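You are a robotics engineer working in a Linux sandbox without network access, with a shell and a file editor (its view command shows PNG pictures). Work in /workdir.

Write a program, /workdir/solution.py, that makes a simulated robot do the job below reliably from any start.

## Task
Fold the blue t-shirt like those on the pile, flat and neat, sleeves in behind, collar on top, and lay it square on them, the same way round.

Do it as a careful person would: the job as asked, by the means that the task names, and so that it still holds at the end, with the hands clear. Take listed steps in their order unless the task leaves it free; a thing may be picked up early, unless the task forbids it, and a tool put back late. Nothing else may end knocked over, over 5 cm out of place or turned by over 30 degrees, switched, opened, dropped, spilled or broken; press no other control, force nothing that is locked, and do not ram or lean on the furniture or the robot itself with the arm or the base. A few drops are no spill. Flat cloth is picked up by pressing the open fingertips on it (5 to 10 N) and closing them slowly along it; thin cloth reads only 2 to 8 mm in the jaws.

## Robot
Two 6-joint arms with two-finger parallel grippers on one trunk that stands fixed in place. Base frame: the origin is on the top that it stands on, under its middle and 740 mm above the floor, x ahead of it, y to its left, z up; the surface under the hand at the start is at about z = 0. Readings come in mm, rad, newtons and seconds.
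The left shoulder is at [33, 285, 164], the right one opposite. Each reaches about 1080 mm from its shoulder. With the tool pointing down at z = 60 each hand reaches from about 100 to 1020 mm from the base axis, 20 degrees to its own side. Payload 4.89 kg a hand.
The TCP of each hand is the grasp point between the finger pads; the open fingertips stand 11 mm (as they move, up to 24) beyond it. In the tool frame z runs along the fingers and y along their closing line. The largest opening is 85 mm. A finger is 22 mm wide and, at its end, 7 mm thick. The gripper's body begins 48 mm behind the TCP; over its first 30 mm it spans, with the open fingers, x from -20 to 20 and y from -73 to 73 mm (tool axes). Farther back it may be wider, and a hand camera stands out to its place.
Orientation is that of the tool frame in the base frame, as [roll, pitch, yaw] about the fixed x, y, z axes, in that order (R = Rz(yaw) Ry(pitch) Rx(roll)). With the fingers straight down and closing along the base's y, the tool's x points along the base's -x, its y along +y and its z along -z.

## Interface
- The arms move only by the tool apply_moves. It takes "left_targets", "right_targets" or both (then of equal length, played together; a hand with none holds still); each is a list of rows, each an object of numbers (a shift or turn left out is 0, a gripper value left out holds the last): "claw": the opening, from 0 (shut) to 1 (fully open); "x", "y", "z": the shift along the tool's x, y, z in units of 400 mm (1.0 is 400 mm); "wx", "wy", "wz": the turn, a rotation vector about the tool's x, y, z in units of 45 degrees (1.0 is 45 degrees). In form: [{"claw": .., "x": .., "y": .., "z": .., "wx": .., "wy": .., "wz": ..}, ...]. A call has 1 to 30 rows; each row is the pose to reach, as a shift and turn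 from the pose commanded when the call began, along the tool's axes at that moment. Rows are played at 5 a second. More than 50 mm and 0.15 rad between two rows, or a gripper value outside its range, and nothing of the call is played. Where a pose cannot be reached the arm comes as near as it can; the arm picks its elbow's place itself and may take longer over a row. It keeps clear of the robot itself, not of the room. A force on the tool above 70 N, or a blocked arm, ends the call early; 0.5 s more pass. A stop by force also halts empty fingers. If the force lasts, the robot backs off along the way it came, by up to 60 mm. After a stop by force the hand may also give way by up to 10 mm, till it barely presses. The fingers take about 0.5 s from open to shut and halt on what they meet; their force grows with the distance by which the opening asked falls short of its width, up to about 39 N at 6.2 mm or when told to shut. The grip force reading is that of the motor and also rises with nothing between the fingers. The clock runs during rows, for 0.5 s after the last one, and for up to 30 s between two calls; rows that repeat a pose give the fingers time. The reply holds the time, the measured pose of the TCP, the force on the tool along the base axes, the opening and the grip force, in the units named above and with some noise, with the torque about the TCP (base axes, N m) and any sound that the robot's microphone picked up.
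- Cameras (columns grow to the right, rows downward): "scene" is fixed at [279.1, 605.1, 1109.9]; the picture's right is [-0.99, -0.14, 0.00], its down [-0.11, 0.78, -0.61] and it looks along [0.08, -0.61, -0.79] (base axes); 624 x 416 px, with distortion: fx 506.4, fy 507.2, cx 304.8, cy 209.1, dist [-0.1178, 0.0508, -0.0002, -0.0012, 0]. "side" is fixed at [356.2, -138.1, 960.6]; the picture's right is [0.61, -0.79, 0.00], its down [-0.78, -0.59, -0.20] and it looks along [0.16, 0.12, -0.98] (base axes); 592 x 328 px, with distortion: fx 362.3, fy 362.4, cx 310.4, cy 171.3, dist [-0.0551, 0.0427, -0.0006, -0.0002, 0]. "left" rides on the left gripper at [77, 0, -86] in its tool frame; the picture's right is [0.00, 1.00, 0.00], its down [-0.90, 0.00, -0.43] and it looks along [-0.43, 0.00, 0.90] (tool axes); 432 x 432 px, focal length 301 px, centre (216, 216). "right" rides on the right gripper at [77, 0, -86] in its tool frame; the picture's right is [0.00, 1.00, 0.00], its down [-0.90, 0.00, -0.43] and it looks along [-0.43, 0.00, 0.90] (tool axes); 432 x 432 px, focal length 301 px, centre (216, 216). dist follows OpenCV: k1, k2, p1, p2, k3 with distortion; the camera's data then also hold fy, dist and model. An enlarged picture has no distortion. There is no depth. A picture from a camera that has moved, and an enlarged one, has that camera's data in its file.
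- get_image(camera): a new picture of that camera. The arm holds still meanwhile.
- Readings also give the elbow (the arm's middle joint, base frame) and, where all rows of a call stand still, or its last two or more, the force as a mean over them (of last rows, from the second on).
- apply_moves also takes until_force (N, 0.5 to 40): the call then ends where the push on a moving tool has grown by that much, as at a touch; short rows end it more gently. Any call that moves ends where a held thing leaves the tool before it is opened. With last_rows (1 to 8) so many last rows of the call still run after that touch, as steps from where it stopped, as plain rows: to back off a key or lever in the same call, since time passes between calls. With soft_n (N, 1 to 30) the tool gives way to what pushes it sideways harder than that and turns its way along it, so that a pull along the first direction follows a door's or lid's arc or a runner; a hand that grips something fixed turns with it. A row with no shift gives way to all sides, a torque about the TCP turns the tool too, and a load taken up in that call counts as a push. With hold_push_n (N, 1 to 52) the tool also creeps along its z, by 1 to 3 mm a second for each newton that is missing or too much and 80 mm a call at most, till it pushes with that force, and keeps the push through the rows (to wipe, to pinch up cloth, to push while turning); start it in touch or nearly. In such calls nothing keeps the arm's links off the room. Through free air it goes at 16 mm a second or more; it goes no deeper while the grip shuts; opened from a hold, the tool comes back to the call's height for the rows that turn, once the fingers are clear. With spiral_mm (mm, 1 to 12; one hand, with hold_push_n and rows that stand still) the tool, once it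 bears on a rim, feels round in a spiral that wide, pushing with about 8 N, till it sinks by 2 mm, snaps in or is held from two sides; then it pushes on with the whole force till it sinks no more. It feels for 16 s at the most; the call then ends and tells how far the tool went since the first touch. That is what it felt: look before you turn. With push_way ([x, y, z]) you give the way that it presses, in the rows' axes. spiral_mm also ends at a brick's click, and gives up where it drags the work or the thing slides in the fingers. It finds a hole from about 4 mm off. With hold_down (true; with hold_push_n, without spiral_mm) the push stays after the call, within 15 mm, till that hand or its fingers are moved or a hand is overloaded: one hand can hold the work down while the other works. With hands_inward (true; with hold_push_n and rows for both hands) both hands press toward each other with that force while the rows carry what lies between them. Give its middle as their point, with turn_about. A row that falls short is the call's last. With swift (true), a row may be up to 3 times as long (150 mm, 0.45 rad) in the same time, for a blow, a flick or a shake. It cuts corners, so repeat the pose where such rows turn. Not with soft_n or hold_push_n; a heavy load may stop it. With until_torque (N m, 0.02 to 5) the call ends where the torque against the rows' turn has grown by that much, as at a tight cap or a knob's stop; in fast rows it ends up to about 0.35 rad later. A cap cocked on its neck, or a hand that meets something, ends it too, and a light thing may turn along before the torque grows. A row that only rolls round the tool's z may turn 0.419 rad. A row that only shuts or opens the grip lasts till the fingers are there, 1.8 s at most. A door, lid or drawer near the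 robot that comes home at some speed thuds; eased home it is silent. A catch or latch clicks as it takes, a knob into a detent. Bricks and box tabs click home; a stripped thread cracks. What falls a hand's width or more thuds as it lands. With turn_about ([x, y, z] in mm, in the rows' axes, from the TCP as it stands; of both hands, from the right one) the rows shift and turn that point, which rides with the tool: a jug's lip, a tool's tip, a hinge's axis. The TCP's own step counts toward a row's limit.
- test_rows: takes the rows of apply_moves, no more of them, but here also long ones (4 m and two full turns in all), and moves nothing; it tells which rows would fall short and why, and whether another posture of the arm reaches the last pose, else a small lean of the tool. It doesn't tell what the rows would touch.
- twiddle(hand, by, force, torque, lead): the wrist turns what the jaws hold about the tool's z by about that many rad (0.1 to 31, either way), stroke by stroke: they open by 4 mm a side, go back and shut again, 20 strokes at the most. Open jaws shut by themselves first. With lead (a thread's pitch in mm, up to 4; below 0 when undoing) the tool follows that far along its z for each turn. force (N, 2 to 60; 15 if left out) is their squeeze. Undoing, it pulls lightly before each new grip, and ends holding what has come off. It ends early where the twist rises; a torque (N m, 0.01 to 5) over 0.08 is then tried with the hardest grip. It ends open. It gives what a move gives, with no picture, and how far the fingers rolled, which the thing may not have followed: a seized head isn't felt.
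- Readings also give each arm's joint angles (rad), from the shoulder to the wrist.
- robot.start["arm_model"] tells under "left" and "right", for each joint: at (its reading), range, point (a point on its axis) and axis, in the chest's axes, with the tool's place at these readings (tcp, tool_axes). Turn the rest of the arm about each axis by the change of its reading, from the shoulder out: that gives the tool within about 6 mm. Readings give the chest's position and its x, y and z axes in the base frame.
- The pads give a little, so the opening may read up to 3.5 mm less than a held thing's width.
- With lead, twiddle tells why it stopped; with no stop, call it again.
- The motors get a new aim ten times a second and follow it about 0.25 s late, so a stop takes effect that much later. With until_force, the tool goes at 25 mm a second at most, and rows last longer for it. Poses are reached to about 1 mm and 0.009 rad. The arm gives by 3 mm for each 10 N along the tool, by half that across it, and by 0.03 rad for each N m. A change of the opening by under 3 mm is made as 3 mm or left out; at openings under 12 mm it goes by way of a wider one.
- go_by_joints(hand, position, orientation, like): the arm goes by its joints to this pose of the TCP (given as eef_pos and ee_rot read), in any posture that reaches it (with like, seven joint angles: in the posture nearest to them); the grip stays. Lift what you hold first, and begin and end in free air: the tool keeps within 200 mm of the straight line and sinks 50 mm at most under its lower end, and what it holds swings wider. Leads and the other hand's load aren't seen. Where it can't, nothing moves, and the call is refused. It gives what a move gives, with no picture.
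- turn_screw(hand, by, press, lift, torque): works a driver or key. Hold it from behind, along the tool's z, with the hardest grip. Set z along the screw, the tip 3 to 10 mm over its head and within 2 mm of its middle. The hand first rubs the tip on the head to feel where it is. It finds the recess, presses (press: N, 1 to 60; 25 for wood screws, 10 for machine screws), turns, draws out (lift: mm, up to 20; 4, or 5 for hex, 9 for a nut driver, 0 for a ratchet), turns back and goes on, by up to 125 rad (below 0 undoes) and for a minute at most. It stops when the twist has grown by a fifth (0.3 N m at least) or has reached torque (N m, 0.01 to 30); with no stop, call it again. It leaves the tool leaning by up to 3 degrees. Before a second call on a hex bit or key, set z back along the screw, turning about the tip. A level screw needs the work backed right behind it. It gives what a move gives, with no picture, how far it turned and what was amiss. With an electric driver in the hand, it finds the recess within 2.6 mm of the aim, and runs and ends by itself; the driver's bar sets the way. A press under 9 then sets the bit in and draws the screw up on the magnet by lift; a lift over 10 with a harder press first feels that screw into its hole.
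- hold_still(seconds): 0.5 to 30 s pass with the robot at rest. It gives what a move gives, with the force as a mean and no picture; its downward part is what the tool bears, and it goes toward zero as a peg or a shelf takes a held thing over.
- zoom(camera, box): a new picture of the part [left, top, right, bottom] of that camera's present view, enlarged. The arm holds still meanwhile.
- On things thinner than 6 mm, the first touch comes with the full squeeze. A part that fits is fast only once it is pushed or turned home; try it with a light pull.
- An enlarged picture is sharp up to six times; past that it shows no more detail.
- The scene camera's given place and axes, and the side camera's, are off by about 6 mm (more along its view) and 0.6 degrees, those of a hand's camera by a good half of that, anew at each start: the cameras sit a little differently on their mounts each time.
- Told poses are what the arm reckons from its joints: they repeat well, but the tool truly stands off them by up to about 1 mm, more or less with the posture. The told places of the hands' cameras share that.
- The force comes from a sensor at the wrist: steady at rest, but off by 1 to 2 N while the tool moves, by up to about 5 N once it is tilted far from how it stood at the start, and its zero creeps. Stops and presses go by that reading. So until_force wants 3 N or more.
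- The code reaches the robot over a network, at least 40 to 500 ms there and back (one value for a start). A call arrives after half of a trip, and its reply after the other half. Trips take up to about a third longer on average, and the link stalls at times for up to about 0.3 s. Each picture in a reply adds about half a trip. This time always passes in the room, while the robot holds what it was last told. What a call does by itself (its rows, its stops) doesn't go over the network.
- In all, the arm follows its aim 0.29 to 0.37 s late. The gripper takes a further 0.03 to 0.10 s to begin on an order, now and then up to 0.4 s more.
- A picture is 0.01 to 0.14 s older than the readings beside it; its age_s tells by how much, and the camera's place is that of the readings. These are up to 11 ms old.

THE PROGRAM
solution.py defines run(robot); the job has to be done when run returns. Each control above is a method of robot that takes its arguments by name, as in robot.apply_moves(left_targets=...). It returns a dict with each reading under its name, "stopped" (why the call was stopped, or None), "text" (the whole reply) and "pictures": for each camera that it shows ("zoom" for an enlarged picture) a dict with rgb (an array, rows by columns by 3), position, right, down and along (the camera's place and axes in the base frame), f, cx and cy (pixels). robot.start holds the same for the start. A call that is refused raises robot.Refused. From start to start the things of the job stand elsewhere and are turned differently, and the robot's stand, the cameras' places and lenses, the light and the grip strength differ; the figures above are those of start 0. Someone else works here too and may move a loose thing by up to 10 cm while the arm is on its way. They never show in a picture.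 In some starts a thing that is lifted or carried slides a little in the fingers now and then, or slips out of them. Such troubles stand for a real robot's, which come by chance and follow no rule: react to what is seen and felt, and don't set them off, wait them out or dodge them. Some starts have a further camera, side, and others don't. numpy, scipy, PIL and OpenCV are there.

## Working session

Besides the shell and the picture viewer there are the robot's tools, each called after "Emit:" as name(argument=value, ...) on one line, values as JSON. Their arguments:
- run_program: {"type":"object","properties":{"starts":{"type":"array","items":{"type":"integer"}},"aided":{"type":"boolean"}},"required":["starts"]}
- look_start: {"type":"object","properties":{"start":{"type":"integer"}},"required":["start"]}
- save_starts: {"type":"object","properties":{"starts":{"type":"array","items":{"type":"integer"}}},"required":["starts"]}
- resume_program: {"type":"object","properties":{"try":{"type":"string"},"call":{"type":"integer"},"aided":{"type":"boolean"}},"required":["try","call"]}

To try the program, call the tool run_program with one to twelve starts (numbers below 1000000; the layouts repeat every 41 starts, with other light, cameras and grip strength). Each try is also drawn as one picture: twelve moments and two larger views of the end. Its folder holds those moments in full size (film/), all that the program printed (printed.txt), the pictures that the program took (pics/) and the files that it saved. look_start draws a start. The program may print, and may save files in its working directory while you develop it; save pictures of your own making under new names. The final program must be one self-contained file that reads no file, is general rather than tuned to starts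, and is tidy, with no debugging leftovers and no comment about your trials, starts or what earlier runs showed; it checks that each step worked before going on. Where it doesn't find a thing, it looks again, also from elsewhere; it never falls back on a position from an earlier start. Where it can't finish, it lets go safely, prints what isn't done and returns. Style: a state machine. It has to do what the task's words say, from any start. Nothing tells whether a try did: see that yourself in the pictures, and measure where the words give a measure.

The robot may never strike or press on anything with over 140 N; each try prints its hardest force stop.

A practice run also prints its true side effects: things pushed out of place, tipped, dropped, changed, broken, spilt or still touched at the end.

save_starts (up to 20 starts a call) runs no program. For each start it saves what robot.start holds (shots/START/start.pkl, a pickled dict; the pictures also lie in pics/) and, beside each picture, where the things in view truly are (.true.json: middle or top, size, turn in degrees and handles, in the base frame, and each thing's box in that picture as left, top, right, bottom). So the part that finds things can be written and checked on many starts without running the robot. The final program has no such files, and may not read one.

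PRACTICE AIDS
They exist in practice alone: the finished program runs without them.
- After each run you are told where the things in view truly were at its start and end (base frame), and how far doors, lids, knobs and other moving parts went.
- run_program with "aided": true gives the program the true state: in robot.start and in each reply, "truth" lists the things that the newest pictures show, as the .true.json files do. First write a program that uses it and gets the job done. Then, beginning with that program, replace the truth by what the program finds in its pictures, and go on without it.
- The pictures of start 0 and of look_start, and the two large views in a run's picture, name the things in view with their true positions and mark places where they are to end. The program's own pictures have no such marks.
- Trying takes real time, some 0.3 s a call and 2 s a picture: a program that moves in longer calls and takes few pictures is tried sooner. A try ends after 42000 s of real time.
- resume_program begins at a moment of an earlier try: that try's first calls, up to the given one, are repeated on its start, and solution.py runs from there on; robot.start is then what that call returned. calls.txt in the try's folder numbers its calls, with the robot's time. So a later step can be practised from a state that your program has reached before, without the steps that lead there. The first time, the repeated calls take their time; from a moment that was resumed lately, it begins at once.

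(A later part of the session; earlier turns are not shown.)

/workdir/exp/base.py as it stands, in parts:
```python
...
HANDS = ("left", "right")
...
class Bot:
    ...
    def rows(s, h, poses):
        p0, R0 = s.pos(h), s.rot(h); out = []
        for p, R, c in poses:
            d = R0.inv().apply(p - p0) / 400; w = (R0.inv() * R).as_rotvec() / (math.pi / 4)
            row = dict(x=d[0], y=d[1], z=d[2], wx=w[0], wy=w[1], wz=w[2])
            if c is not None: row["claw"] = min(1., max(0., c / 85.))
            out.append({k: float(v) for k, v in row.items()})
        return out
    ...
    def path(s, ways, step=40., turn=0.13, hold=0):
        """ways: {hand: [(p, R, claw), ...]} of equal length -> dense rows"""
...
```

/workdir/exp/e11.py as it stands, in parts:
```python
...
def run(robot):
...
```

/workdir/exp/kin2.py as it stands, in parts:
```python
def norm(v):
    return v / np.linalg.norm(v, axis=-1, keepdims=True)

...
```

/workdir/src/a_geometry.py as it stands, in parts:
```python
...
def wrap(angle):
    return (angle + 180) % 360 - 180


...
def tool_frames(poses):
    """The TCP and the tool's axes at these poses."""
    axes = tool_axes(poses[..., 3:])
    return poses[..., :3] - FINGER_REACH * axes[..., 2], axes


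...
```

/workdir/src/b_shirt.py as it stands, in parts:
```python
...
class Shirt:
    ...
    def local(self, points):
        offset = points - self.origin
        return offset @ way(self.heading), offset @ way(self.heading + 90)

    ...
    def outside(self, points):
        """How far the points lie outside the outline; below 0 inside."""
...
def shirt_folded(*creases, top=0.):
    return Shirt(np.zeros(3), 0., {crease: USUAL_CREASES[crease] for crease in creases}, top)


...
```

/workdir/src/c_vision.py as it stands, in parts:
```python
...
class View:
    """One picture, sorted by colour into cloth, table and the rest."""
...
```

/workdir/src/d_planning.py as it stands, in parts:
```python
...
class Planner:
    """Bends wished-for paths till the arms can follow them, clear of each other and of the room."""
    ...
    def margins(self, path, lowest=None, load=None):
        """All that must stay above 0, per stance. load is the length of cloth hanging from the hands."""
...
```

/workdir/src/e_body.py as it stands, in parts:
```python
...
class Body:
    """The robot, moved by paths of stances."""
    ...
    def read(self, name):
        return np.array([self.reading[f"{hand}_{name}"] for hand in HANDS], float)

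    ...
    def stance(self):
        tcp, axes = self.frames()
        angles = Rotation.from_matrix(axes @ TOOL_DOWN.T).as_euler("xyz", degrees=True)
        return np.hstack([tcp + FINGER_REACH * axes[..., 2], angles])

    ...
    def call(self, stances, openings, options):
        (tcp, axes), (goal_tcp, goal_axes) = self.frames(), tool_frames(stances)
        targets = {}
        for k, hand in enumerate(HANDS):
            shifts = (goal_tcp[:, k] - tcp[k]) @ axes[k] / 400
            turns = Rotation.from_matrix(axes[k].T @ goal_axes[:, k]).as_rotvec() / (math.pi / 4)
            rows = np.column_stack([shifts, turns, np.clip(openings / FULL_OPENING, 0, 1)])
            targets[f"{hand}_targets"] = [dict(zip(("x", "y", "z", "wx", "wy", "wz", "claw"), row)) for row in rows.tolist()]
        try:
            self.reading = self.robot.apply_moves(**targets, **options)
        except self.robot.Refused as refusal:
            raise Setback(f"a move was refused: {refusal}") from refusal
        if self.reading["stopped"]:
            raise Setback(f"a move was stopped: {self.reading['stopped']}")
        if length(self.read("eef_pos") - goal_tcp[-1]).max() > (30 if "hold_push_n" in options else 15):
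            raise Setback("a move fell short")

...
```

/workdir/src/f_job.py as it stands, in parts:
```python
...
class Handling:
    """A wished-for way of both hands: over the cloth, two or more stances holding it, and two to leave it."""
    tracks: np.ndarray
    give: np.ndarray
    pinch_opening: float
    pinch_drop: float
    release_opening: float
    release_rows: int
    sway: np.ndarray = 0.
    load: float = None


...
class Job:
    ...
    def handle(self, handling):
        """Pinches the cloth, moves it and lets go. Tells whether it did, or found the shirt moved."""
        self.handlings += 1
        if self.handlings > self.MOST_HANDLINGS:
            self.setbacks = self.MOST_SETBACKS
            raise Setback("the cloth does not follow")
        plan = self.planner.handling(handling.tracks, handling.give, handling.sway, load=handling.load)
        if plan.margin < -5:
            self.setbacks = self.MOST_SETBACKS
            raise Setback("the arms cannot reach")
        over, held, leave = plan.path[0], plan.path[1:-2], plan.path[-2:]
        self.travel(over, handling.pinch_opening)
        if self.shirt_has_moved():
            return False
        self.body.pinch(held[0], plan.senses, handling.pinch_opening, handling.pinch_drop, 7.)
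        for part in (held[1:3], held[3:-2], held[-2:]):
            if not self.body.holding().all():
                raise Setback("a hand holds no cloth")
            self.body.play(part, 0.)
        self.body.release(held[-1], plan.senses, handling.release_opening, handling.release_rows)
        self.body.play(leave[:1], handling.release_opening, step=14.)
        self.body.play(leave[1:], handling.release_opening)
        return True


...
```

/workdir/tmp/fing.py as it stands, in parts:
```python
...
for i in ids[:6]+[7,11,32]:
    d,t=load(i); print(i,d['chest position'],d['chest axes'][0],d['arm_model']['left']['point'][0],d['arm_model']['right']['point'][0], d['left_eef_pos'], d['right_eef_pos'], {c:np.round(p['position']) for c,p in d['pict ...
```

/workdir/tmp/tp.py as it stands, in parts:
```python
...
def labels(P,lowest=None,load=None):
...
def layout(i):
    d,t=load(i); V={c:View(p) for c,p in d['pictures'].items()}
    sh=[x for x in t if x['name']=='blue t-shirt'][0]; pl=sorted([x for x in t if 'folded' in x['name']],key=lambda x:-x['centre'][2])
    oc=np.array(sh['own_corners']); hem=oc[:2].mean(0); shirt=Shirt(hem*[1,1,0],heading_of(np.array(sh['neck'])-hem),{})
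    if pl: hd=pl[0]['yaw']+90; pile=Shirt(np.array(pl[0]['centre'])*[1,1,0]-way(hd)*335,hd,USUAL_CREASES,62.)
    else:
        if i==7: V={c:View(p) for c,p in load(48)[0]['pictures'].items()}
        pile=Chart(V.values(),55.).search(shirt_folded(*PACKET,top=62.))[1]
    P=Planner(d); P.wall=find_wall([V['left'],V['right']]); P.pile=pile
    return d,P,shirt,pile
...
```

```bash
cd /workdir && python3 tmp/tp.py > tmp/tp.txt; awk '/^[0-9]/{h=$0} /cost/{ if ($3>120) print h " |" $0}' tmp/tp.txt | cut -c1-260
```

```text
7 [319.  23.] 65 pile [ -84. -214.] -70 |   cross cost   220 margin    7 pair:w2-w3@23/26 s [1 1] roll0 [18. -1.] rollmax [21. 12.] pitchmax [ 0. -0.] end roll [20. 12.] pitch [-32. -13.] 0.8s
7 [319.  23.] 65 pile [ -84. -214.] -70 |   stack cost   291 margin    9 Rwall:elbow@35/39 s [-1 -1] roll0 [  1. -14.] rollmax [ 7. 27.] pitchmax [28. 41.] end roll [ -3. -22.] pitch [-12.   7.] 1.1s
18 [388. -35.] 86 pile [ 352. -437.] -26 |   cross cost   137 margin    7 Lfloor:knuckle@23/26 s [1 1] roll0 [-7.  7.] rollmax [ 7. 17.] pitchmax [-0.  0.] end roll [ 3. 17.] pitch [-19. -32.] 0.7s
18 [388. -35.] 86 pile [ 352. -437.] -26 |   stack cost   136 margin    7 Rfloor:knuckle@1/39 s [1 1] roll0 [-21. -10.] rollmax [21. 10.] pitchmax [15. 37.] end roll [-7.  5.] pitch [-1.  0.] 0.8s
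19 [344. -24.] 43 pile [ -44. -198.] -60 |   cross cost   331 margin    8 pair:cam-w3@0/26 s [1 1] roll0 [30. 15.] rollmax [30. 15.] pitchmax [ 0. -0.] end roll [ 13. -10.] pitch [-15. -26.] 0.8s
19 [344. -24.] 43 pile [ -44. -198.] -60 |   stack cost   385 margin    8 Lpost:w2@25/41 s [1 1] roll0 [-19.  -4.] rollmax [19. 26.] pitchmax [36. 38.] end roll [-15.  -5.] pitch [ -0. -11.] 1.3s
22 [517. -38.] 85 pile [ 322. -412.] -10 |   cross cost   136 margin    8 Rfloor:knuckle@23/26 s [-1  1] roll0 [-8. -8.] rollmax [8. 9.] pitchmax [ 0. -0.] end roll [ 8. -9.] pitch [-21. -22.] 0.6s
23 [338.   0.] 141 pile [ 442. -473.] 68 |   stack cost   152 margin    8 Rtwist@29/45 s [ 1 -1] roll0 [0. 0.] rollmax [12. 19.] pitchmax [35. 40.] end roll [-7. -9.] pitch [2. 5.] 1.4s
24 [334. -16.] 94 pile [ 314. -390.] -28 |   stack cost   245 margin   -5 Rfloor:knuckle@1/38 s [ 1 -1] roll0 [-0. -0.] rollmax [2. 7.] pitchmax [14. 18.] end roll [-0.  0.] pitch [-0.  0.] 2.1s
25 [297.  49.] 61 pile [ -92. -214.] -60 |   cross cost   234 margin    9 Lpost:elbow@24/26 s [1 1] roll0 [27.  9.] rollmax [27.  9.] pitchmax [ 0. -0.] end roll [16. -6.] pitch [-27. -17.] 0.9s
25 [297.  49.] 61 pile [ -92. -214.] -60 |   stack cost   535 margin    6 pair:w3-w1@25/38 s [1 1] roll0 [-7.  4.] rollmax [21. 29.] pitchmax [35. 40.] end roll [-20. -11.] pitch [  0. -15.] 0.9s
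27 [349. -13.] 94 pile [ 296. -427.] 0 |   stack cost   720 margin    6 pair:cam-knuckle@30/42 s [-1 -1] roll0 [10. -3.] rollmax [10. 17.] pitchmax [14. 35.] end roll [ 6. -6.] pitch [0. 0.] 1.1s
32 [305. 154.] 97 pile [ 132. -206.] -5 |   cross cost   379 margin    6 Rfar@0/26 s [ 1 -1] roll0 [ 27. -33.] rollmax [27. 33.] pitchmax [-0. -0.] end roll [-7. -9.] pitch [-21. -30.] 0.7s
32 [305. 154.] 97 pile [ 132. -206.] -5 |   stack cost   914 margin    2 Lpost:knuckle@25/41 s [ 1 -1] roll0 [-0.  0.] rollmax [13. 10.] pitchmax [30. 38.] end roll [-2.  9.] pitch [  0. -11.] 1.0s
35 [374.  18.] 85 pile [ 319. -408.] 8 |   cross cost   121 margin    9 Lpost:elbow@24/26 s [1 1] roll0 [-7.  6.] rollmax [ 7. 23.] pitchmax [-0.  0.] end roll [ 7. 23.] pitch [-31. -33.] 0.5s
37 [413.  49.] 84 pile [ 296. -426.] 2 |   stack cost   950 margin    5 Rpost:elbow@27/43 s [ 1 -1] roll0 [-1. -2.] rollmax [9. 6.] pitchmax [23. 22.] end roll [-0.  0.] pitch [0. 0.] 1.4s
```

```bash
cd /workdir && cat > tmp/mock2.py <<'E'
"""Kinematic mock with synthetic pictures: python3 tmp/mock2.py start..."""
import sys
ARGS=sys.argv[1:]
__name__='x'
exec(open('tmp/tp.py').read())
class Mock:
    class Refused(Exception): pass
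    def __init__(s,i):
        d,s.P,s.shirt,s.pile=layout(i); s.start=d; s.cur={k:v for k,v in d.items() if k!='pictures'}; s.calls=0; s.rows=0; s.on_pile=None; s.worst=(99,'')
    def apply_moves(s,**kw):
        s.calls+=1; path=[]
        for h in HANDS:
            p=np.array(s.cur[h+'_eef_pos']); R=Rotation.from_euler('xyz',s.cur[h+'_ee_rot']); rows=kw[h+'_targets']; assert 1<=len(rows)<=30
            W=[(p,R)]+[(p+R.apply([r[k]*400 for k in 'xyz']),R*Rotation.from_rotvec([r['w'+k]*math.pi/4 for k in 'xyz'])) for r in rows]
            for a,b in zip(W,W[1:]):
                assert np.linalg.norm(a[0]-b[0])<=50 and (a[1].inv()*b[1]).magnitude()<=.15,('step',np.linalg.norm(a[0]-b[0]),(a[1].inv()*b[1]).magnitude())
            path.append([np.append(q+24*Q.as_matrix()[:,2],Rotation.from_matrix(Q.as_matrix()@TOOL_DOWN.T).as_euler('xyz',degrees=True)) for q,Q in W])
            s.cur[h+'_eef_pos']=list(W[-1][0]); s.cur[h+'_ee_rot']=list(W[-1][1].as_euler('xyz')); s.cur[h+'_opening']=max(rows[-1]['claw']*85,4)
        s.rows+=len(rows)
        m=s.P.margins(np.array(path).transpose(1,0,2))[1:]; r,c=np.unravel_index(m.argmin(),m.shape)
        if m.min()<s.worst[0]: s.worst=(round(m.min()),labels(s.P)[c],s.calls)
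        return dict(s.cur,stopped=None)
    def get_image(s,camera):
        s.calls+=1
        pic=dict(s.start['pictures'][camera])
        if camera in HANDS:
            p=np.array(s.cur[camera+'_eef_pos']); R=Rotation.from_euler('xyz',s.cur[camera+'_ee_rot'])
            pic.update(position=p+R.apply([77,0,-86]),right=R.apply([0,1,0]),down=R.apply([-.902,0,-.431]),along=R.apply([-.431,0,.902]))
        v=View(pic); rgb=np.zeros(pic['rgb'].shape,np.uint8); rgb[:]=(160,115,88)
        for sh,z in ((s.shirt,5.),(s.pile,54.)):
            if sh is None: continue
            P=v.position+v.rays*(z-v.position[2])/np.minimum(v.rays[...,2:],-.05)
            rgb[sh.outside(P)<0]=(62,64,135)
            if ACROSS in sh.creases:
                P=v.position+v.rays*(z+8-v.position[2])/np.minimum(v.rays[...,2:],-.05)
                a,b=sh.local(P); rgb[((a-302)/22)**2+(b/45)**2<1]=(235,225,225)
        if camera in HANDS: rgb[(v.slopes[...,1]>.15)&(np.abs(v.slopes[...,0])>.36)]=(40,36,36)
        pic['rgb']=rgb
        return dict(s.cur,pictures={camera:pic})
H=Job.handle
def handle(job,h):
    t0=time.time(); ok=H(job,h); m=job.body.robot; c=dict(m.shirt.creases)
    if ok:
        if h.load: m.shirt=None
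        elif len(c)==2: m.shirt=replace(shirt_folded(*PACKET),heading=m.shirt.heading+180,origin=m.shirt.at(425,0))
        else: c[int(np.sign(m.shirt.local(h.tracks[1,0,:3])[1]))]=(93.,93.); m.shirt=replace(m.shirt,creases=c)
    return ok
Job.handle=handle
for i in ([int(a) for a in ARGS] or range(41)):
    m=Mock(i); t0=time.time(); j=Job(m); j.run()
    print(i,'calls',m.calls,'rows',m.rows,'worst',m.worst,'top',j.pile and round(j.pile.top,1),f'{time.time()-t0:.0f}s',flush=True)
E
python3 tmp/mock2.py 0 1 11 32 7
```

```text
The shirt lies folded on the pile.
0 calls 75 rows 504 worst (4, 'Ltwist', 46) top 61.9 7s
The shirt lies folded on the pile.
1 calls 75 rows 500 worst (-13, 'Lfar', 71) top 62.0 6s
The shirt lies folded on the pile.
11 calls 75 rows 449 worst (-31, 'Lwall:w1', 1) top 62.1 7s
The shirt lies folded on the pile.
32 calls 74 rows 465 worst (-9, 'Rself:finger-shoulder', 68) top 62.0 8s
The shirt lies folded on the pile.
7 calls 75 rows 460 worst (-17, 'Rwall:w1', 1) top 62.0 8s
```

```bash
cd /workdir && sed -i 's/if plan.margin < -5:/if plan.margin < -10:/' src/f_job.py && cat > src/z_hooks.py <<'E'


# ================================================================ development hooks
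import time
_T0 = time.time()
_N = [0]
np.set_printoptions(precision=1, suppress=True, linewidth=200)
def _desc(s):
    if s is None: return None
    out = f"o {s.origin[:2]} h {wrap(s.heading):.1f} " + str({k: tuple(np.round(v).astype(int).tolist()) for k, v in s.creases.items()})
    if ACROSS in s.creases:
        m, h, l, w = s.box(); out += f" box {m[:2]} {h:.1f} {l:.0f}x{w:.0f} top {s.top:.1f}"
    return out
def _truth(rep, piles=False):
    tr = rep.get("truth")
    if not tr: return
    for t in (tr["things"] if isinstance(tr, dict) and "things" in tr else tr):
        if t.get("name") == "blue t-shirt":
            print("      TRUTH", {k: np.array(t[k]).astype(int).tolist() for k in ("corners", "top_z", "neck") if k in t})
        elif piles: print("      TRUTH", t.get("centre"), t.get("yaw"))
_call, _look = Body.call, Body.look
def call(self, stances, openings, options):
    _N[0] += 1
    try: _call(self, stances, openings, options)
    finally:
        err = self.read("eef_pos") - tool_frames(stances)[0][-1]; st = self.stance()
        print(f"  [{_N[0]}] t={self.reading['t']} w={time.time()-_T0:.0f} n={len(stances)} {'P' if options else ''} L{st[0].round().astype(int)} R{st[1].round().astype(int)} err {err[0]}{err[1]} open {self.read('opening')} Fz {self.read('ft_force')[:, 2]}", flush=True)
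        extra = [l for l in self.reading["text"].splitlines() if l.split(":")[0] not in self.reading and l.strip()]
        if extra: print("      TEXT", [l[:200] for l in extra[:3]])
def look(self, camera):
    _N[0] += 1
    rep = self.robot.get_image(camera=camera); self.last_image = rep
    print(f"  [{_N[0]}] look {camera} w={time.time()-_T0:.0f}", flush=True)
    return View(rep["pictures"][camera])
Body.call, Body.look = call, look
def _wrap(name):
    f = getattr(Job, name)
    def g(self):
        print(f"== {name}", flush=True)
        state = f(self)
        if name in ("survey", "measure_pile", "stack"): print("   pile", _desc(self.pile))
        if name in ("survey", "inspect"): print("   shirt", _desc(self.shirt))
        if name == "inspect": print("   misfit", np.percentile(self.shirt.outside(self.edges), [0.5, 5, 50, 95, 99.5]))
        if name in ("inspect", "verify", "measure_pile"): _truth(self.body.last_image, name != "inspect")
        return state
    setattr(Job, name, g)
for _n in "survey measure_pile inspect fold_side fold_across stack verify recover".split(): _wrap(_n)
_handling = Planner.handling
def handling(self, *a, **k):
    p = _handling(self, *a, **k); print(f"   plan cost {p.cost:.0f} margin {p.margin:.0f} senses {p.senses}"); return p
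Planner.handling = handling
_points = outline_points
def outline_points(shirt, views, ignore=None, within=150.):
    p = _points(shirt, views, ignore, within)
    if len(views) == 2 and len(p): print("   close-up", len(p), np.percentile(shirt.outside(p), [5, 30, 50, 70, 95]))
    return p
E
cat > build.sh <<'E'
#!/bin/bash
# build.sh [dev] [extra files]: assembles solution.py
cd /workdir
cat src/a_*.py src/b_*.py src/c_*.py src/d_*.py src/e_*.py src/f_*.py > solution.py
if [ "$1" = dev ]; then shift; cat src/z_hooks.py "$@" >> solution.py; fi
python3 -c "import ast;ast.parse(open('solution.py').read())" && wc -l solution.py
E
chmod +x build.sh; ./build.sh dev; python3 - <<'E'
import sys; sys.argv=['x','99999999']
src=open('tmp/mock2.py').read().split('H=Job.handle')[0]
exec(src)
exec(open('src/z_hooks.py').read())
m=Mock(1); m.cur['text']='t: 1'
class Stop(Exception): pass
def fs(self): raise Stop
Job.fold_side=fs
try: Job(m).run()
except Stop: print('ok')
E
```

```text
1024 solution.py
== survey
  [1] t=0.0 w=0 n=6  L[400 250 420  25   0  90] R[ 400 -250  420   25    0   90] err [0. 0. 0.][0. 0. 0.] open [85. 85.] Fz [0. 0.]
  [2] look left w=0
  [3] look right w=0
  [4] look scene w=0
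  [5] look side w=0
   pile o [ 121.4 -238.2] h -30.0 {1: (95, 95), -1: (95, 95), 0: (222, 222)} box [ 412. -406.] -30.0 227x190 top 60.0
   shirt o [ 435.  -187.1] h 100.0 {}
== measure_pile
  [6] t=0.0 w=1 n=6  L[330 480 330   0   0  90] R[ 478 -296  268   25    0   90] err [ 0. -0.  0.][-0.  0.  0.] open [85. 85.] Fz [0. 0.]
  [7] look right w=1
  [8] t=0.0 w=1 n=6  L[330 480 330   0   0  90] R[ 478 -406  268   25    0   90] err [0. 0. 0.][0. 0. 0.] open [85. 85.] Fz [0. 0.]
  [9] look right w=1
   pile o [ 114.  -245.8] h -28.0 {1: (95, 95), -1: (95, 95), 0: (222, 222)} box [ 410.2 -403.2] -28.0 227x190 top 62.0
== inspect
  [10] t=0.0 w=2 n=12  L[475  34 388  25   0  90] R[ 330 -480  330    0    0   90] err [0. 0. 0.][0. 0. 0.] open [85. 85.] Fz [0. 0.]
  [11] look left w=2
   shirt o [ 437.2 -187.3] h 100.7 {}
   misfit [-1.9 -0.9  0.4  1.4  1.9]
ok
```

Emit:
run_program(starts=[1,3,11], aided=true)

```text
start 1: the program ran to its end; ended at 162 s after 75 calls; force stops 0; side effects: none; picture: runs/018_start1/film.png
truly, at the start (base frame, mm): blue t-shirt middle [395.0, 40.0, 2.0], its own corners (two of the hem, then the upper outer ends) [[601.0, -157.0, 2.0], [274.0, -218.0, 2.0], [126.0, 106.0, 3.0], [622.0, 200.0, 3.0]], the middle of its top edge [357.0, 239.0, 2.0], 100% lying open; folded blue t-shirt middle [410.0, -403.0, 52.0], turned -118.0 degrees; folded blue t-shirt middle [415.0, -397.0, 31.0], turned -117.0 degrees; folded blue t-shirt middle [407.0, -400.0, 10.0], turned -120.0 degrees
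truly, at the end (base frame, mm): blue t-shirt middle [412.0, -410.0, 77.0], its own corners (two of the hem, then the upper outer ends) [[501.0, -434.0, 66.0], [487.0, -455.0, 75.0], [391.0, -419.0, 71.0], [400.0, -473.0, 76.0]], the middle of its top edge [514.0, -462.0, 63.0], 24% lying open; folded blue t-shirt middle [412.0, -410.0, 52.0], turned -117.0 degrees; folded blue t-shirt middle [416.0, -399.0, 31.0], turned -116.0 degrees; folded blue t-shirt middle [408.0, -402.0, 10.0], turned -119.0 degrees
0.   1.7][-0.1 -0.3 -0.8] open [46.5 45.9] Fz [1.  0.6]
  [61] t=137.2 w=1081 n=20  L[ 505 -152   65   -1   14  -78] R[ 381 -178   64   -1  -14  103] err [-0.9 -1.1  0.6][ 0.   0.6 -0.1] open [46.5 45.9] Fz [0.5 0.5]
  [62] look left w=1082
  [63] look right w=1082
   close-up 1445 [-4.5  2.9  4.7  6.8 41. ]
  [64] t=138.7 w=1092 n=3  L[ 507 -151    9   -1    6  -77] R[ 382 -180    9   -1   -7  103] err [0.5 0.1 0.5][ 0.5 -0.   0.2] open [46.5 45.9] Fz [1.5 1.2]
  [65] t=139.9 w=1115 n=3 P L[ 506 -150    4   -1    6  -77] R[ 382 -180    6   -1   -7  103] err [-0.5  1.  -5. ][-0.1 -0.1 -2.4] open [46.5 46.5] Fz [1.6 2. ]
  [66] t=142.4 w=1168 n=9 P L[ 501 -131    6   -1   14  -77] R[ 378 -159    8   -1  -14  103] err [-0.5 -0.4 -3.1][ 1.   1.  -3.6] open [6.7 7.3] Fz [6.6 7.3]
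  [67] t=143.5 w=1191 n=2  L[ 500 -122   69   -1   14  -77] R[ 374 -151   69   -1  -14  102] err [-0.1  1.2 -2.5][-1.6  0.7 -2. ] open [6.4 6.4] Fz [0.8 0. ]
  [68] t=147.5 w=1276 n=17  L[ 444 -276  247   -2    7  -34] R[ 374 -383  245    0  -14  146] err [-0.1 -0.6 -0.1][ 1.7 -1.4 -2. ] open [5.9 6.4] Fz [0.1 0.4]
  [69] t=151.4 w=1358 n=16  L[ 479 -362  100   -3    1  -26] R[ 421 -477  100    0   -3  154] err [0.7 0.6 0.6][0.3 0.7 0.6] open [5.9 6.4] Fz [1.  1.1]
  [70] t=152.6 w=1389 n=2  L[ 492 -371   71   -4   -2  -27] R[ 435 -484   73    0    0  154] err [-0.7 -0.3  1.7][-0.3  0.3  3.5] open [5.9 7.3] Fz [ 3.9 10.7]
  [71] t=154.5 w=1429 n=5  L[ 517 -382   65   -3   -2  -26] R[ 460 -498   61    0    0  154] err [0.5 0.2 0.1][ 0.9 -0.9 -2.3] open [60.8 61.6] Fz [3.5 5.1]
  [72] t=155.6 w=1447 n=2  L[ 519 -384   87   -4   -7  -26] R[ 462 -498   87    0    0  153] err [-0.5  0.  -1.4][-0.8  0.5 -1.2] open [60.8 60.5] Fz [-0.6  0.2]
  [73] t=156.7 w=1463 n=2  L[ 519 -384  158   -5  -11  -27] R[ 462 -498  159    0    0  154] err [-0.1 -0.7 -0.5][-0.3  0.4  0.1] open [60.8 60.5] Fz [-0.5  0.3]
   pile o [ 111.3 -248.3] h -27.2 {1: (75, 98), -1: (81, 94), 0: (229, 229)} box [ 413.4 -402.2] -26.5 220x185 top 55.1
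== verify
  [74] t=161.9 w=1474 n=22  L[330 480 327   0   0  90] R[ 414 -335  288   25    0  180] err [ 0.   0.4 -3.4][ 1.1 -0.5  0.3] open [85.1 85.1] Fz [-0.2  0.9]
  [75] look right w=1475
      TRUTH {'corners': [[542, -402, 78], [366, -291, 74], [291, -437, 72], [488, -522, 79]], 'top_z': 99, 'neck': [514, -462, 63]}
      TRUTH [412.0, -410.0, 52.0] -117.0
      TRUTH [416.0, -399.0, 31.0] -116.0
      TRUTH [408.0, -402.0, 10.0] -119.0
The shirt lies folded on the pile.

start 3: the program ran to its end; ended at 180 s after 80 calls; force stops 0; side effects: none; picture: runs/018_start3/film.png
truly, at the start (base frame, mm): blue t-shirt middle [374.0, 54.0, 2.0], its own corners (two of the hem, then the upper outer ends) [[584.0, -139.0, 2.0], [258.0, -207.0, 2.0], [103.0, 115.0, 3.0], [598.0, 218.0, 3.0]], the middle of its top edge [333.0, 252.0, 2.0], 100% lying open; folded blue t-shirt middle [400.0, -419.0, 52.0], turned -120.0 degrees; folded blue t-shirt middle [405.0, -414.0, 31.0], turned -119.0 degrees; folded blue t-shirt middle [397.0, -417.0, 10.0], turned -122.0 degrees
truly, at the end (base frame, mm): blue t-shirt middle [388.0, -414.0, 77.0], its own corners (two of the hem, then the upper outer ends) [[499.0, -437.0, 73.0], [459.0, -484.0, 79.0], [336.0, -444.0, 71.0], [381.0, -469.0, 78.0]], the middle of its top edge [477.0, -482.0, 71.0], 26% lying open; folded blue t-shirt middle [401.0, -419.0, 52.0], turned -120.0 degrees; folded blue t-shirt middle [405.0, -414.0, 31.0], turned -119.0 degrees; folded blue t-shirt middle [397.0, -417.0, 10.0], turned -122.0 degrees
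.9 -0.5 -1.2][0.2 0.5 0.3] open [46.4 46.4] Fz [0.8 0.6]
  [66] t=155.3 w=1035 n=20  L[ 503 -138   66    0   14  -77] R[ 362 -168   65    0  -14  102] err [ 1.3 -0.5  1.3][0.1 0.6 0.5] open [46.4 46.4] Fz [0.1 0.1]
  [67] look left w=1036
  [68] look right w=1036
   close-up 1055 [-5.6 -0.5  3.9  8.5 23.1]
  [69] t=157.0 w=1049 n=3  L[ 502 -139    9    0    7  -78] R[ 362 -170    8    0   -7  103] err [-0.  -0.   0.5][-0.1 -0.5 -0.4] open [46.4 46.4] Fz [1.1 1. ]
  [70] t=158.4 w=1072 n=3 P L[ 501 -138    5    0    7  -78] R[ 362 -169    5    0   -7  102] err [-0.5  0.9 -3.8][ 0.1  1.1 -3. ] open [46.4 46.4] Fz [1.3 2.4]
  [71] t=160.9 w=1132 n=9 P L[ 498 -118    7    0   13  -78] R[ 358 -150    8    0  -14  103] err [ 0.5  0.2 -3.4][ 0.1 -0.2 -2. ] open [7.9 8.4] Fz [6.2 7. ]
  [72] t=162.0 w=1159 n=2  L[ 495 -111   72    0   14  -77] R[ 355 -142   73    0  -14  102] err [-0.7  0.2 -3. ][-0.8  0.  -2.1] open [7.3 6.4] Fz [-0.4 -0.7]
  [73] t=165.8 w=1235 n=15  L[ 442 -269  259   -2    8  -37] R[ 356 -383  258    0  -14  142] err [-0.6  0.1  0.3][ 0.3  0.4 -0.1] open [6.8 6.4] Fz [-1.4 -0.1]
  [74] t=169.6 w=1312 n=15  L[ 475 -372  104   -4    0  -29] R[ 407 -498  104    0   -2  152] err [0.8 0.2 0.1][0.5 0.7 0.2] open [6.8 6.4] Fz [0.9 0.6]
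  [75] t=170.8 w=1338 n=2  L[ 490 -382   72   -4   -3  -28] R[ 422 -508   73    0    0  152] err [ 0.1 -0.3  1.3][ 0.9 -0.7  2.1] open [7.3 7.3] Fz [3.4 7.5]
  [76] t=172.8 w=1382 n=5  L[ 513 -394   65   -5   -3  -28] R[ 444 -520   65    0    0  152] err [ 0.2  0.2 -1.3][-0.2  0.3 -0.4] open [60.5 60.5] Fz [0.7 5. ]
  [77] t=173.9 w=1400 n=2  L[ 516 -395   90   -5   -9  -29] R[ 448 -522   88    0    0  152] err [-0.5  0.4 -0.4][-0.4  0.  -2. ] open [60.5 60.1] Fz [0.3 0. ]
  [78] t=175.0 w=1405 n=2  L[ 516 -396  160   -6  -12  -29] R[ 448 -521  161    0    0  152] err [-0.1 -0.5 -0.3][0.2 0.  0.3] open [60.5 60.1] Fz [0.1 0.1]
   pile o [ 108.5 -250.9] h -29.1 {1: (70, 95), -1: (80, 94), 0: (229, 229)} box [ 404.3 -416.5] -28.4 220x181 top 56.9
== verify
  [79] t=180.3 w=1409 n=22  L[327 478 332   0   0  90] R[ 406 -347  287   26    0  180] err [-2.7 -1.6  2.1][ 1.3  0.5 -0.4] open [85.1 85.1] Fz [-0.2  1.4]
  [80] look right w=1409
      TRUTH {'corners': [[520, -386, 72], [365, -289, 67], [263, -436, 81], [435, -537, 86]], 'top_z': 100, 'neck': [477, -482, 71]}
      TRUTH [401.0, -419.0, 52.0] -120.0
      TRUTH [405.0, -414.0, 31.0] -119.0
      TRUTH [397.0, -417.0, 10.0] -122.0
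The shirt lies folded on the pile.

start 11: the program ran to its end; ended at 162 s after 75 calls; force stops 0; side effects: none; picture: runs/018_start11/film.png
truly, at the start (base frame, mm): blue t-shirt middle [310.0, 52.0, 2.0], its own corners (two of the hem, then the upper outer ends) [[595.0, 34.0, 2.0], [384.0, -223.0, 2.0], [62.0, -70.0, 3.0], [382.0, 320.0, 3.0]], the middle of its top edge [154.0, 181.0, 2.0], 100% lying open; folded blue t-shirt middle [562.0, -311.0, 52.0], turned -28.0 degrees; folded blue t-shirt middle [560.0, -303.0, 31.0], turned -27.0 degrees; folded blue t-shirt middle [562.0, -309.0, 10.0], turned -29.0 degrees
truly, at the end (base frame, mm): blue t-shirt middle [563.0, -334.0, 75.0], its own corners (two of the hem, then the upper outer ends) [[581.0, -234.0, 79.0], [630.0, -265.0, 77.0], [543.0, -300.0, 73.0], [603.0, -344.0, 78.0]], the middle of its top edge [600.0, -226.0, 69.0], 28% lying open; folded blue t-shirt middle [565.0, -311.0, 52.0], turned -29.0 degrees; folded blue t-shirt middle [562.0, -301.0, 31.0], turned -27.0 degrees; folded blue t-shirt middle [564.0, -307.0, 10.0], turned -29.0 degrees
6] err [ 0.9  0.4 -0. ][-0.5  0.1 -0.1] open [46.1 46.1] Fz [0.2 0. ]
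  [61] t=134.7 w=996 n=16  L[537 -33  65   0  14 -38] R[ 444 -151   64    0  -14  142] err [ 0.5 -0.3  0.8][ 1.   0.5 -0.3] open [46.1 46.1] Fz [ 0.4 -0.1]
  [62] look left w=997
  [63] look right w=997
   close-up 1204 [-3.5 -1.6  2.1  3.6 23. ]
  [64] t=136.3 w=1002 n=3  L[537 -33   9   0   6 -38] R[ 443 -152    9    0   -7  142] err [0.2 0.  0.7][-0.7  0.3  0.4] open [46.1 46.1] Fz [0.6 0.3]
  [65] t=137.6 w=1016 n=3 P L[536 -33   5   0   6 -38] R[ 443 -152    3    0   -7  142] err [-0.5  0.5 -4.3][ 0.1  0.3 -6.1] open [46.1 46.4] Fz [2.1 2.6]
  [66] t=140.1 w=1068 n=9 P L[521 -21   7   0  14 -38] R[ 428 -139    6    0  -14  142] err [ 0.4 -1.2 -2.9][ 0.4 -0.3 -1.5] open [8.3 8.3] Fz [6.  6.1]
  [67] t=141.2 w=1091 n=2  L[512 -14  79   0  14 -38] R[ 420 -134   79    0  -14  142] err [-2.2  1.2 -1.9][-1.1  0.3 -2.3] open [6.4 7. ] Fz [ 0.3 -1. ]
  [68] t=146.5 w=1185 n=18  L[ 482 -160  275    0   14   29] R[ 555 -292  275    0  -14 -151] err [ 1.9  0.8 -0.3][ 0.4  0.9 -0.4] open [6.4 7. ] Fz [-0.5 -0.3]
  [69] t=151.7 w=1296 n=18  L[ 516 -240  110   -2    9   63] R[ 652 -309  111   -1    2 -117] err [-1.2 -0.6 -0.2][-0.5 -0.1  0.9] open [6.4 4.5] Fz [-0.4 -0.3]
  [70] t=152.8 w=1320 n=2  L[ 526 -224   75   -2    7   63] R[ 661 -293   75   -1    5 -117] err [0.5 0.1 0.9][ 0.5 -0.2  1. ] open [6.7 4.5] Fz [2.5 2.6]
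  [71] t=154.7 w=1362 n=5  L[ 537 -200   65   -1    7   63] R[ 673 -268   70   -1    5 -117] err [-0.5  0.3 -1. ][-0.3  0.1 -1. ] open [59.5 60.5] Fz [0.5 0.1]
  [72] t=156.0 w=1377 n=3  L[ 539 -198   94   -2    6   63] R[ 674 -266   94   -1    5 -117] err [-0.3 -0.6 -0.3][ 0.3  0.1 -0.2] open [59.5 60.5] Fz [-0.4 -0.5]
  [73] t=157.2 w=1378 n=2  L[ 540 -197  164   -1    6   63] R[ 674 -266  164   -1    4 -117] err [0.4 0.1 0.4][ 0.1  0.6 -0. ] open [59.5 60.5] Fz [-0.2 -0.7]
   pile o [ 407.4 -618.4] h 62.7 {1: (74, 94), -1: (77, 95), 0: (227, 229)} box [ 562.8 -317.8] 62.9 221x181 top 60.3
== verify
  [74] t=162.1 w=1382 n=16  L[283 433 331   3   1 101] R[ 562 -250  287   25    0 -180] err [1.  0.9 1.1][-0.4 -0.6 -0.5] open [85.1 85.1] Fz [-0.2  0.8]
  [75] look right w=1383
      TRUTH {'corners': [[686, -287, 64], [530, -197, 79], [440, -387, 74], [603, -461, 78]], 'top_z': 95, 'neck': [600, -226, 69]}
      TRUTH [565.0, -311.0, 52.0] -29.0
      TRUTH [562.0, -301.0, 31.0] -27.0
      TRUTH [564.0, -307.0, 10.0] -29.0
Not done: the shirt does not lie square on the pile.
```

```bash
cd /workdir; for s in 1 3 11; do echo "#### $s"; grep -v '^  \[' runs/018_start$s/printed.txt | cut -c1-200; done; ls -la --time-style=full-iso runs/018_start*/printed.txt; ls runs/018_start1/pics | grep png | tr '\n' ' '
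```

```text
#### 1
== survey
   pile o [ 113.4 -230.2] h -30.0 {1: (95, 95), -1: (95, 95), 0: (222, 222)} box [ 404. -398.] -30.0 227x190 top 60.0
   shirt o [ 435.  -187.1] h 100.0 {}
== measure_pile
   pile o [ 112.1 -240.2] h -27.7 {1: (69, 94), -1: (80, 94), 0: (229, 229)} box [ 411.6 -398.6] -26.9 220x181 top 55.1
      TRUTH {'corners': [[601, -157, 2], [622, 200, 3], [126, 106, 3], [274, -218, 2]], 'top_z': 8, 'neck': [357, 239, 2]}
      TRUTH [410.0, -403.0, 52.0] -118.0
      TRUTH [415.0, -397.0, 31.0] -117.0
      TRUTH [407.0, -400.0, 10.0] -120.0
== inspect
   shirt o [ 435.2 -184.3] h 100.8 {}
   misfit [-4.9 -3.1 -0.1  5.5  8.3]
      TRUTH {'corners': [[601, -157, 2], [622, 200, 3], [126, 106, 3], [274, -218, 2]], 'top_z': 8, 'neck': [357, 239, 2]}
== fold_side
   plan cost 0 margin 35 senses [1 1]
   close-up 994 [-37.2   5.7   6.2   9.5  14. ]
== inspect
   shirt o [ 450.6 -185.5] h 100.8 {-1: (85, 72)}
   misfit [-7.6 -5.5 -0.5  3.2  4.8]
      TRUTH {'corners': [[525, -170, 13], [435, 252, 7], [132, 109, 2], [278, -217, 2]], 'top_z': 24, 'neck': [365, 239, 2]}
== fold_side
   plan cost 0 margin 35 senses [1 1]
   close-up 1112 [-3.9 -1.5  4.7 11.8 16.5]
== inspect
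   shirt o [ 438.7 -198.2] h 101.2 {1: (82, 72), -1: (87, 72)}
   misfit [-6.4 -4.3 -0.3  1.4  2.3]
      TRUTH {'corners': [[525, -171, 13], [428, 251, 7], [289, 224, 7], [363, -202, 11]], 'top_z': 34, 'neck': [359, 237, 2]}
== fold_across
   plan cost 58 margin 10 senses [-1  1]
   close-up 1241 [-10.3  -5.4   3.7  10.8  24.4]
== inspect
   shirt o [355.7 253.5] h -78.7 {1: (73, 86), -1: (85, 77), 0: (252, 245)} box [426.5 -88.1] -77.3 200x162 top 0.0
   misfit [-4.4 -2.  -0.   2.4  6.4]
      TRUTH {'corners': [[522, -165, 14], [483, 19, 7], [324, -17, 5], [359, -196, 7]], 'top_z': 75, 'neck': [439, -153, 50]}
== stack
   plan cost 11 margin 10 senses [ 1 -1]
   close-up 1445 [-4.5  2.9  4.7  6.8 41. ]
   pile o [ 111.3 -248.3] h -27.2 {1: (75, 98), -1: (81, 94), 0: (229, 229)} box [ 413.4 -402.2] -26.5 220x185 top 55.1
== verify
      TRUTH {'corners': [[542, -402, 78], [366, -291, 74], [291, -437, 72], [488, -522, 79]], 'top_z': 99, 'neck': [514, -462, 63]}
      TRUTH [412.0, -410.0, 52.0] -117.0
      TRUTH [416.0, -399.0, 31.0] -116.0
      TRUTH [408.0, -402.0, 10.0] -119.0
The shirt lies folded on the pile.
#### 3
== survey
   pile o [ 113.4 -246.2] h -30.0 {1: (95, 95), -1: (95, 95), 0: (222, 222)} box [ 404. -414.] -30.0 227x190 top 60.0
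   shirt o [ 419.  -171.1] h 100.0 {}
== measure_pile
   pile o [ 107.9 -251.1] h -29.0 {1: (70, 95), -1: (79, 94), 0: (228, 229)} box [ 403.9 -416.2] -28.4 220x181 top 56.9
      TRUTH {'corners': [[584, -139, 2], [598, 218, 3], [103, 115, 3], [258, -207, 2]], 'top_z': 8, 'neck': [333, 252, 2]}
      TRUTH [400.0, -419.0, 52.0] -120.0
      TRUTH [405.0, -414.0, 31.0] -119.0
      TRUTH [397.0, -417.0, 10.0] -122.0
== inspect
   shirt o [ 420.2 -166.5] h 101.6 {}
   misfit [-2.3 -0.8  4.   9.6 11.6]
      TRUTH {'corners': [[584, -139, 2], [598, 218, 3], [103, 115, 3], [258, -207, 2]], 'top_z': 8, 'neck': [333, 252, 2]}
== fold_side
   plan cost 0 margin 35 senses [1 1]
   close-up 874 [-2.7  1.7  2.4 13.5 16.7]
== inspect
   shirt o [ 427.7 -174.1] h 101.3 {}
   misfit [-3.  -0.9  4.3  9.3 11.2]
      TRUTH {'corners': [[584, -139, 2], [598, 218, 3], [103, 115, 3], [258, -207, 2]], 'top_z': 8, 'neck': [333, 252, 2]}
== fold_side
   plan cost 0 margin 35 senses [1 1]
   close-up 861 [-5.4 -4.2  3.6  5.1  6.3]
== inspect
   shirt o [ 430.8 -176.4] h 101.6 {-1: (97, 97)}
   misfit [-3.9 -2.3  0.3  5.7  7.3]
      TRUTH {'corners': [[516, -155, 2], [430, 261, 7], [108, 116, 2], [262, -207, 2]], 'top_z': 20, 'neck': [339, 251, 2]}
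== fold_side
   plan cost 0 margin 35 senses [1 1]
   close-up 992 [-8.1  5.6  7.5 10.5 14.5]
== inspect
   shirt o [ 421.6 -180.1] h 102.2 {1: (90, 78), -1: (93, 91)}
   misfit [-2.3 -1.4  0.1  2.9  5. ]
      TRUTH {'corners': [[517, -155, 2], [425, 260, 7], [264, 234, 5], [343, -191, 2]], 'top_z': 35, 'neck': [335, 248, 2]}
== fold_across
   plan cost 36 margin 10 senses [-1  1]
   close-up 1019 [-12.8  -7.4   0.8   5.1  21.6]
== inspect
   shirt o [349.4 259.2] h -79.7 {1: (75, 97), -1: (91, 82), 0: (238, 226)} box [414.7 -75.1] -77.5 217x177 top 0.0
   misfit [-3.7 -2.   0.   2.1  5. ]
      TRUTH {'corners': [[517, -152, 2], [472, 41, 22], [303, 5, 8], [341, -187, 2]], 'top_z': 50, 'neck': [417, -175, 12]}
== stack
   plan cost 14 margin 10 senses [ 1 -1]
   close-up 1055 [-5.6 -0.5  3.9  8.5 23.1]
   pile o [ 108.5 -250.9] h -29.1 {1: (70, 95), -1: (80, 94), 0: (229, 229)} box [ 404.3 -416.5] -28.4 220x181 top 56.9
== verify
      TRUTH {'corners': [[520, -386, 72], [365, -289, 67], [263, -436, 81], [435, -537, 86]], 'top_z': 100, 'neck': [477, -482, 71]}
      TRUTH [401.0, -419.0, 52.0] -120.0
      TRUTH [405.0, -414.0, 31.0] -119.0
      TRUTH [397.0, -417.0, 10.0] -122.0
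The shirt lies folded on the pile.
#### 11
== survey
   pile o [ 388.2 -600.6] h 60.0 {1: (95, 95), -1: (95, 95), 0: (222, 222)} box [ 556. -310.] 60.0 227x190 top 60.0
   shirt o [ 488.  -102.3] h 140.0 {}
== measure_pile
   pile o [ 410.1 -618.3] h 63.4 {1: (75, 93), -1: (79, 94), 0: (227, 229)} box [ 562.  -315.8] 63.7 221x180 top 60.3
      TRUTH {'corners': [[595, 34, 2], [382, 320, 3], [62, -70, 3], [384, -223, 2]], 'top_z': 8, 'neck': [154, 181, 2]}
      TRUTH [562.0, -311.0, 52.0] -28.0
      TRUTH [560.0, -303.0, 31.0] -27.0
      TRUTH [562.0, -309.0, 10.0] -29.0
== inspect
   shirt o [490.1 -95.9] h 140.9 {}
   misfit [-3.  -1.7  3.5  8.6 10.5]
      TRUTH {'corners': [[595, 34, 2], [382, 320, 3], [62, -70, 3], [384, -223, 2]], 'top_z': 8, 'neck': [154, 181, 2]}
== fold_side
   plan cost 7 margin 11 senses [1 1]
   close-up 851 [-1.   2.9  4.7  6.3 11.2]
== inspect
   shirt o [492.4 -97.2] h 140.8 {-1: (89, 83)}
   misfit [-5.  -2.8  0.2  5.9  6.9]
      TRUTH {'corners': [[545, -28, 13], [211, 240, 11], [64, -66, 2], [385, -222, 2]], 'top_z': 26, 'neck': [159, 183, 2]}
== fold_side
   plan cost 21 margin 10 senses [-1  1]
   close-up 798 [-14.1  -4.3  -3.   -1.6   5.2]
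== inspect
   shirt o [ 494.4 -101.5] h 140.4 {1: (90, 99), -1: (92, 79)}
   misfit [-3.7 -2.5 -0.   1.4  2.8]
      TRUTH {'corners': [[546, -28, 13], [209, 237, 10], [105, 104, 7], [435, -166, 5]], 'top_z': 39, 'neck': [158, 179, 2]}
== fold_across
   plan cost 10 margin 10 senses [-1  1]
   close-up 1009 [-6.5 -3.   0.8  2.2 12.2]
== inspect
   shirt o [160.7 176. ] h -37.9 {1: (83, 83), -1: (102, 102), 0: (224, 222)} box [420.  -37.9] -37.9 226x185 top 0.0
   misfit [-5.3 -4.1 -0.   4.7  7.9]
      TRUTH {'corners': [[548, -32, 31], [387, 98, 10], [279, -43, 12], [430, -164, 4]], 'top_z': 34, 'neck': [506, -91, 9]}
== stack
   plan cost 43 margin 7 senses [ 1 -1]
   close-up 1204 [-3.5 -1.6  2.1  3.6 23. ]
   pile o [ 407.4 -618.4] h 62.7 {1: (74, 94), -1: (77, 95), 0: (227, 229)} box [ 562.8 -317.8] 62.9 221x181 top 60.3
== verify
      TRUTH {'corners': [[686, -287, 64], [530, -197, 79], [440, -387, 74], [603, -461, 78]], 'top_z': 95, 'neck': [600, -226, 69]}
      TRUTH [565.0, -311.0, 52.0] -29.0
      TRUTH [562.0, -301.0, 31.0] -27.0
      TRUTH [564.0, -307.0, 10.0] -29.0
Not done: the shirt does not lie square on the pile.
-rw-r--r-- 1 agent agent 11245 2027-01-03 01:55:29.999691315 +0000 runs/018_start1/printed.txt
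-rw-r--r-- 1 agent agent 11111 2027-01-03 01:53:58.255686929 +0000 runs/018_start11/printed.txt
-rw-r--r-- 1 agent agent 11957 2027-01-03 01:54:24.179688168 +0000 runs/018_start3/printed.txt
000_left.png 000_right.png 000_scene.png 000_side.png 002_left.png 003_right.png 004_scene.png 005_side.png 007_right.png 009_right.png 012_left.png 014_left.png 016_right.png 031_left.png 036_left.png 037_right.png 052_left.png 058_left.png 059_right.png 074_right.png 077_right.png 081_left.png 082_right.png 096_right.png 
```

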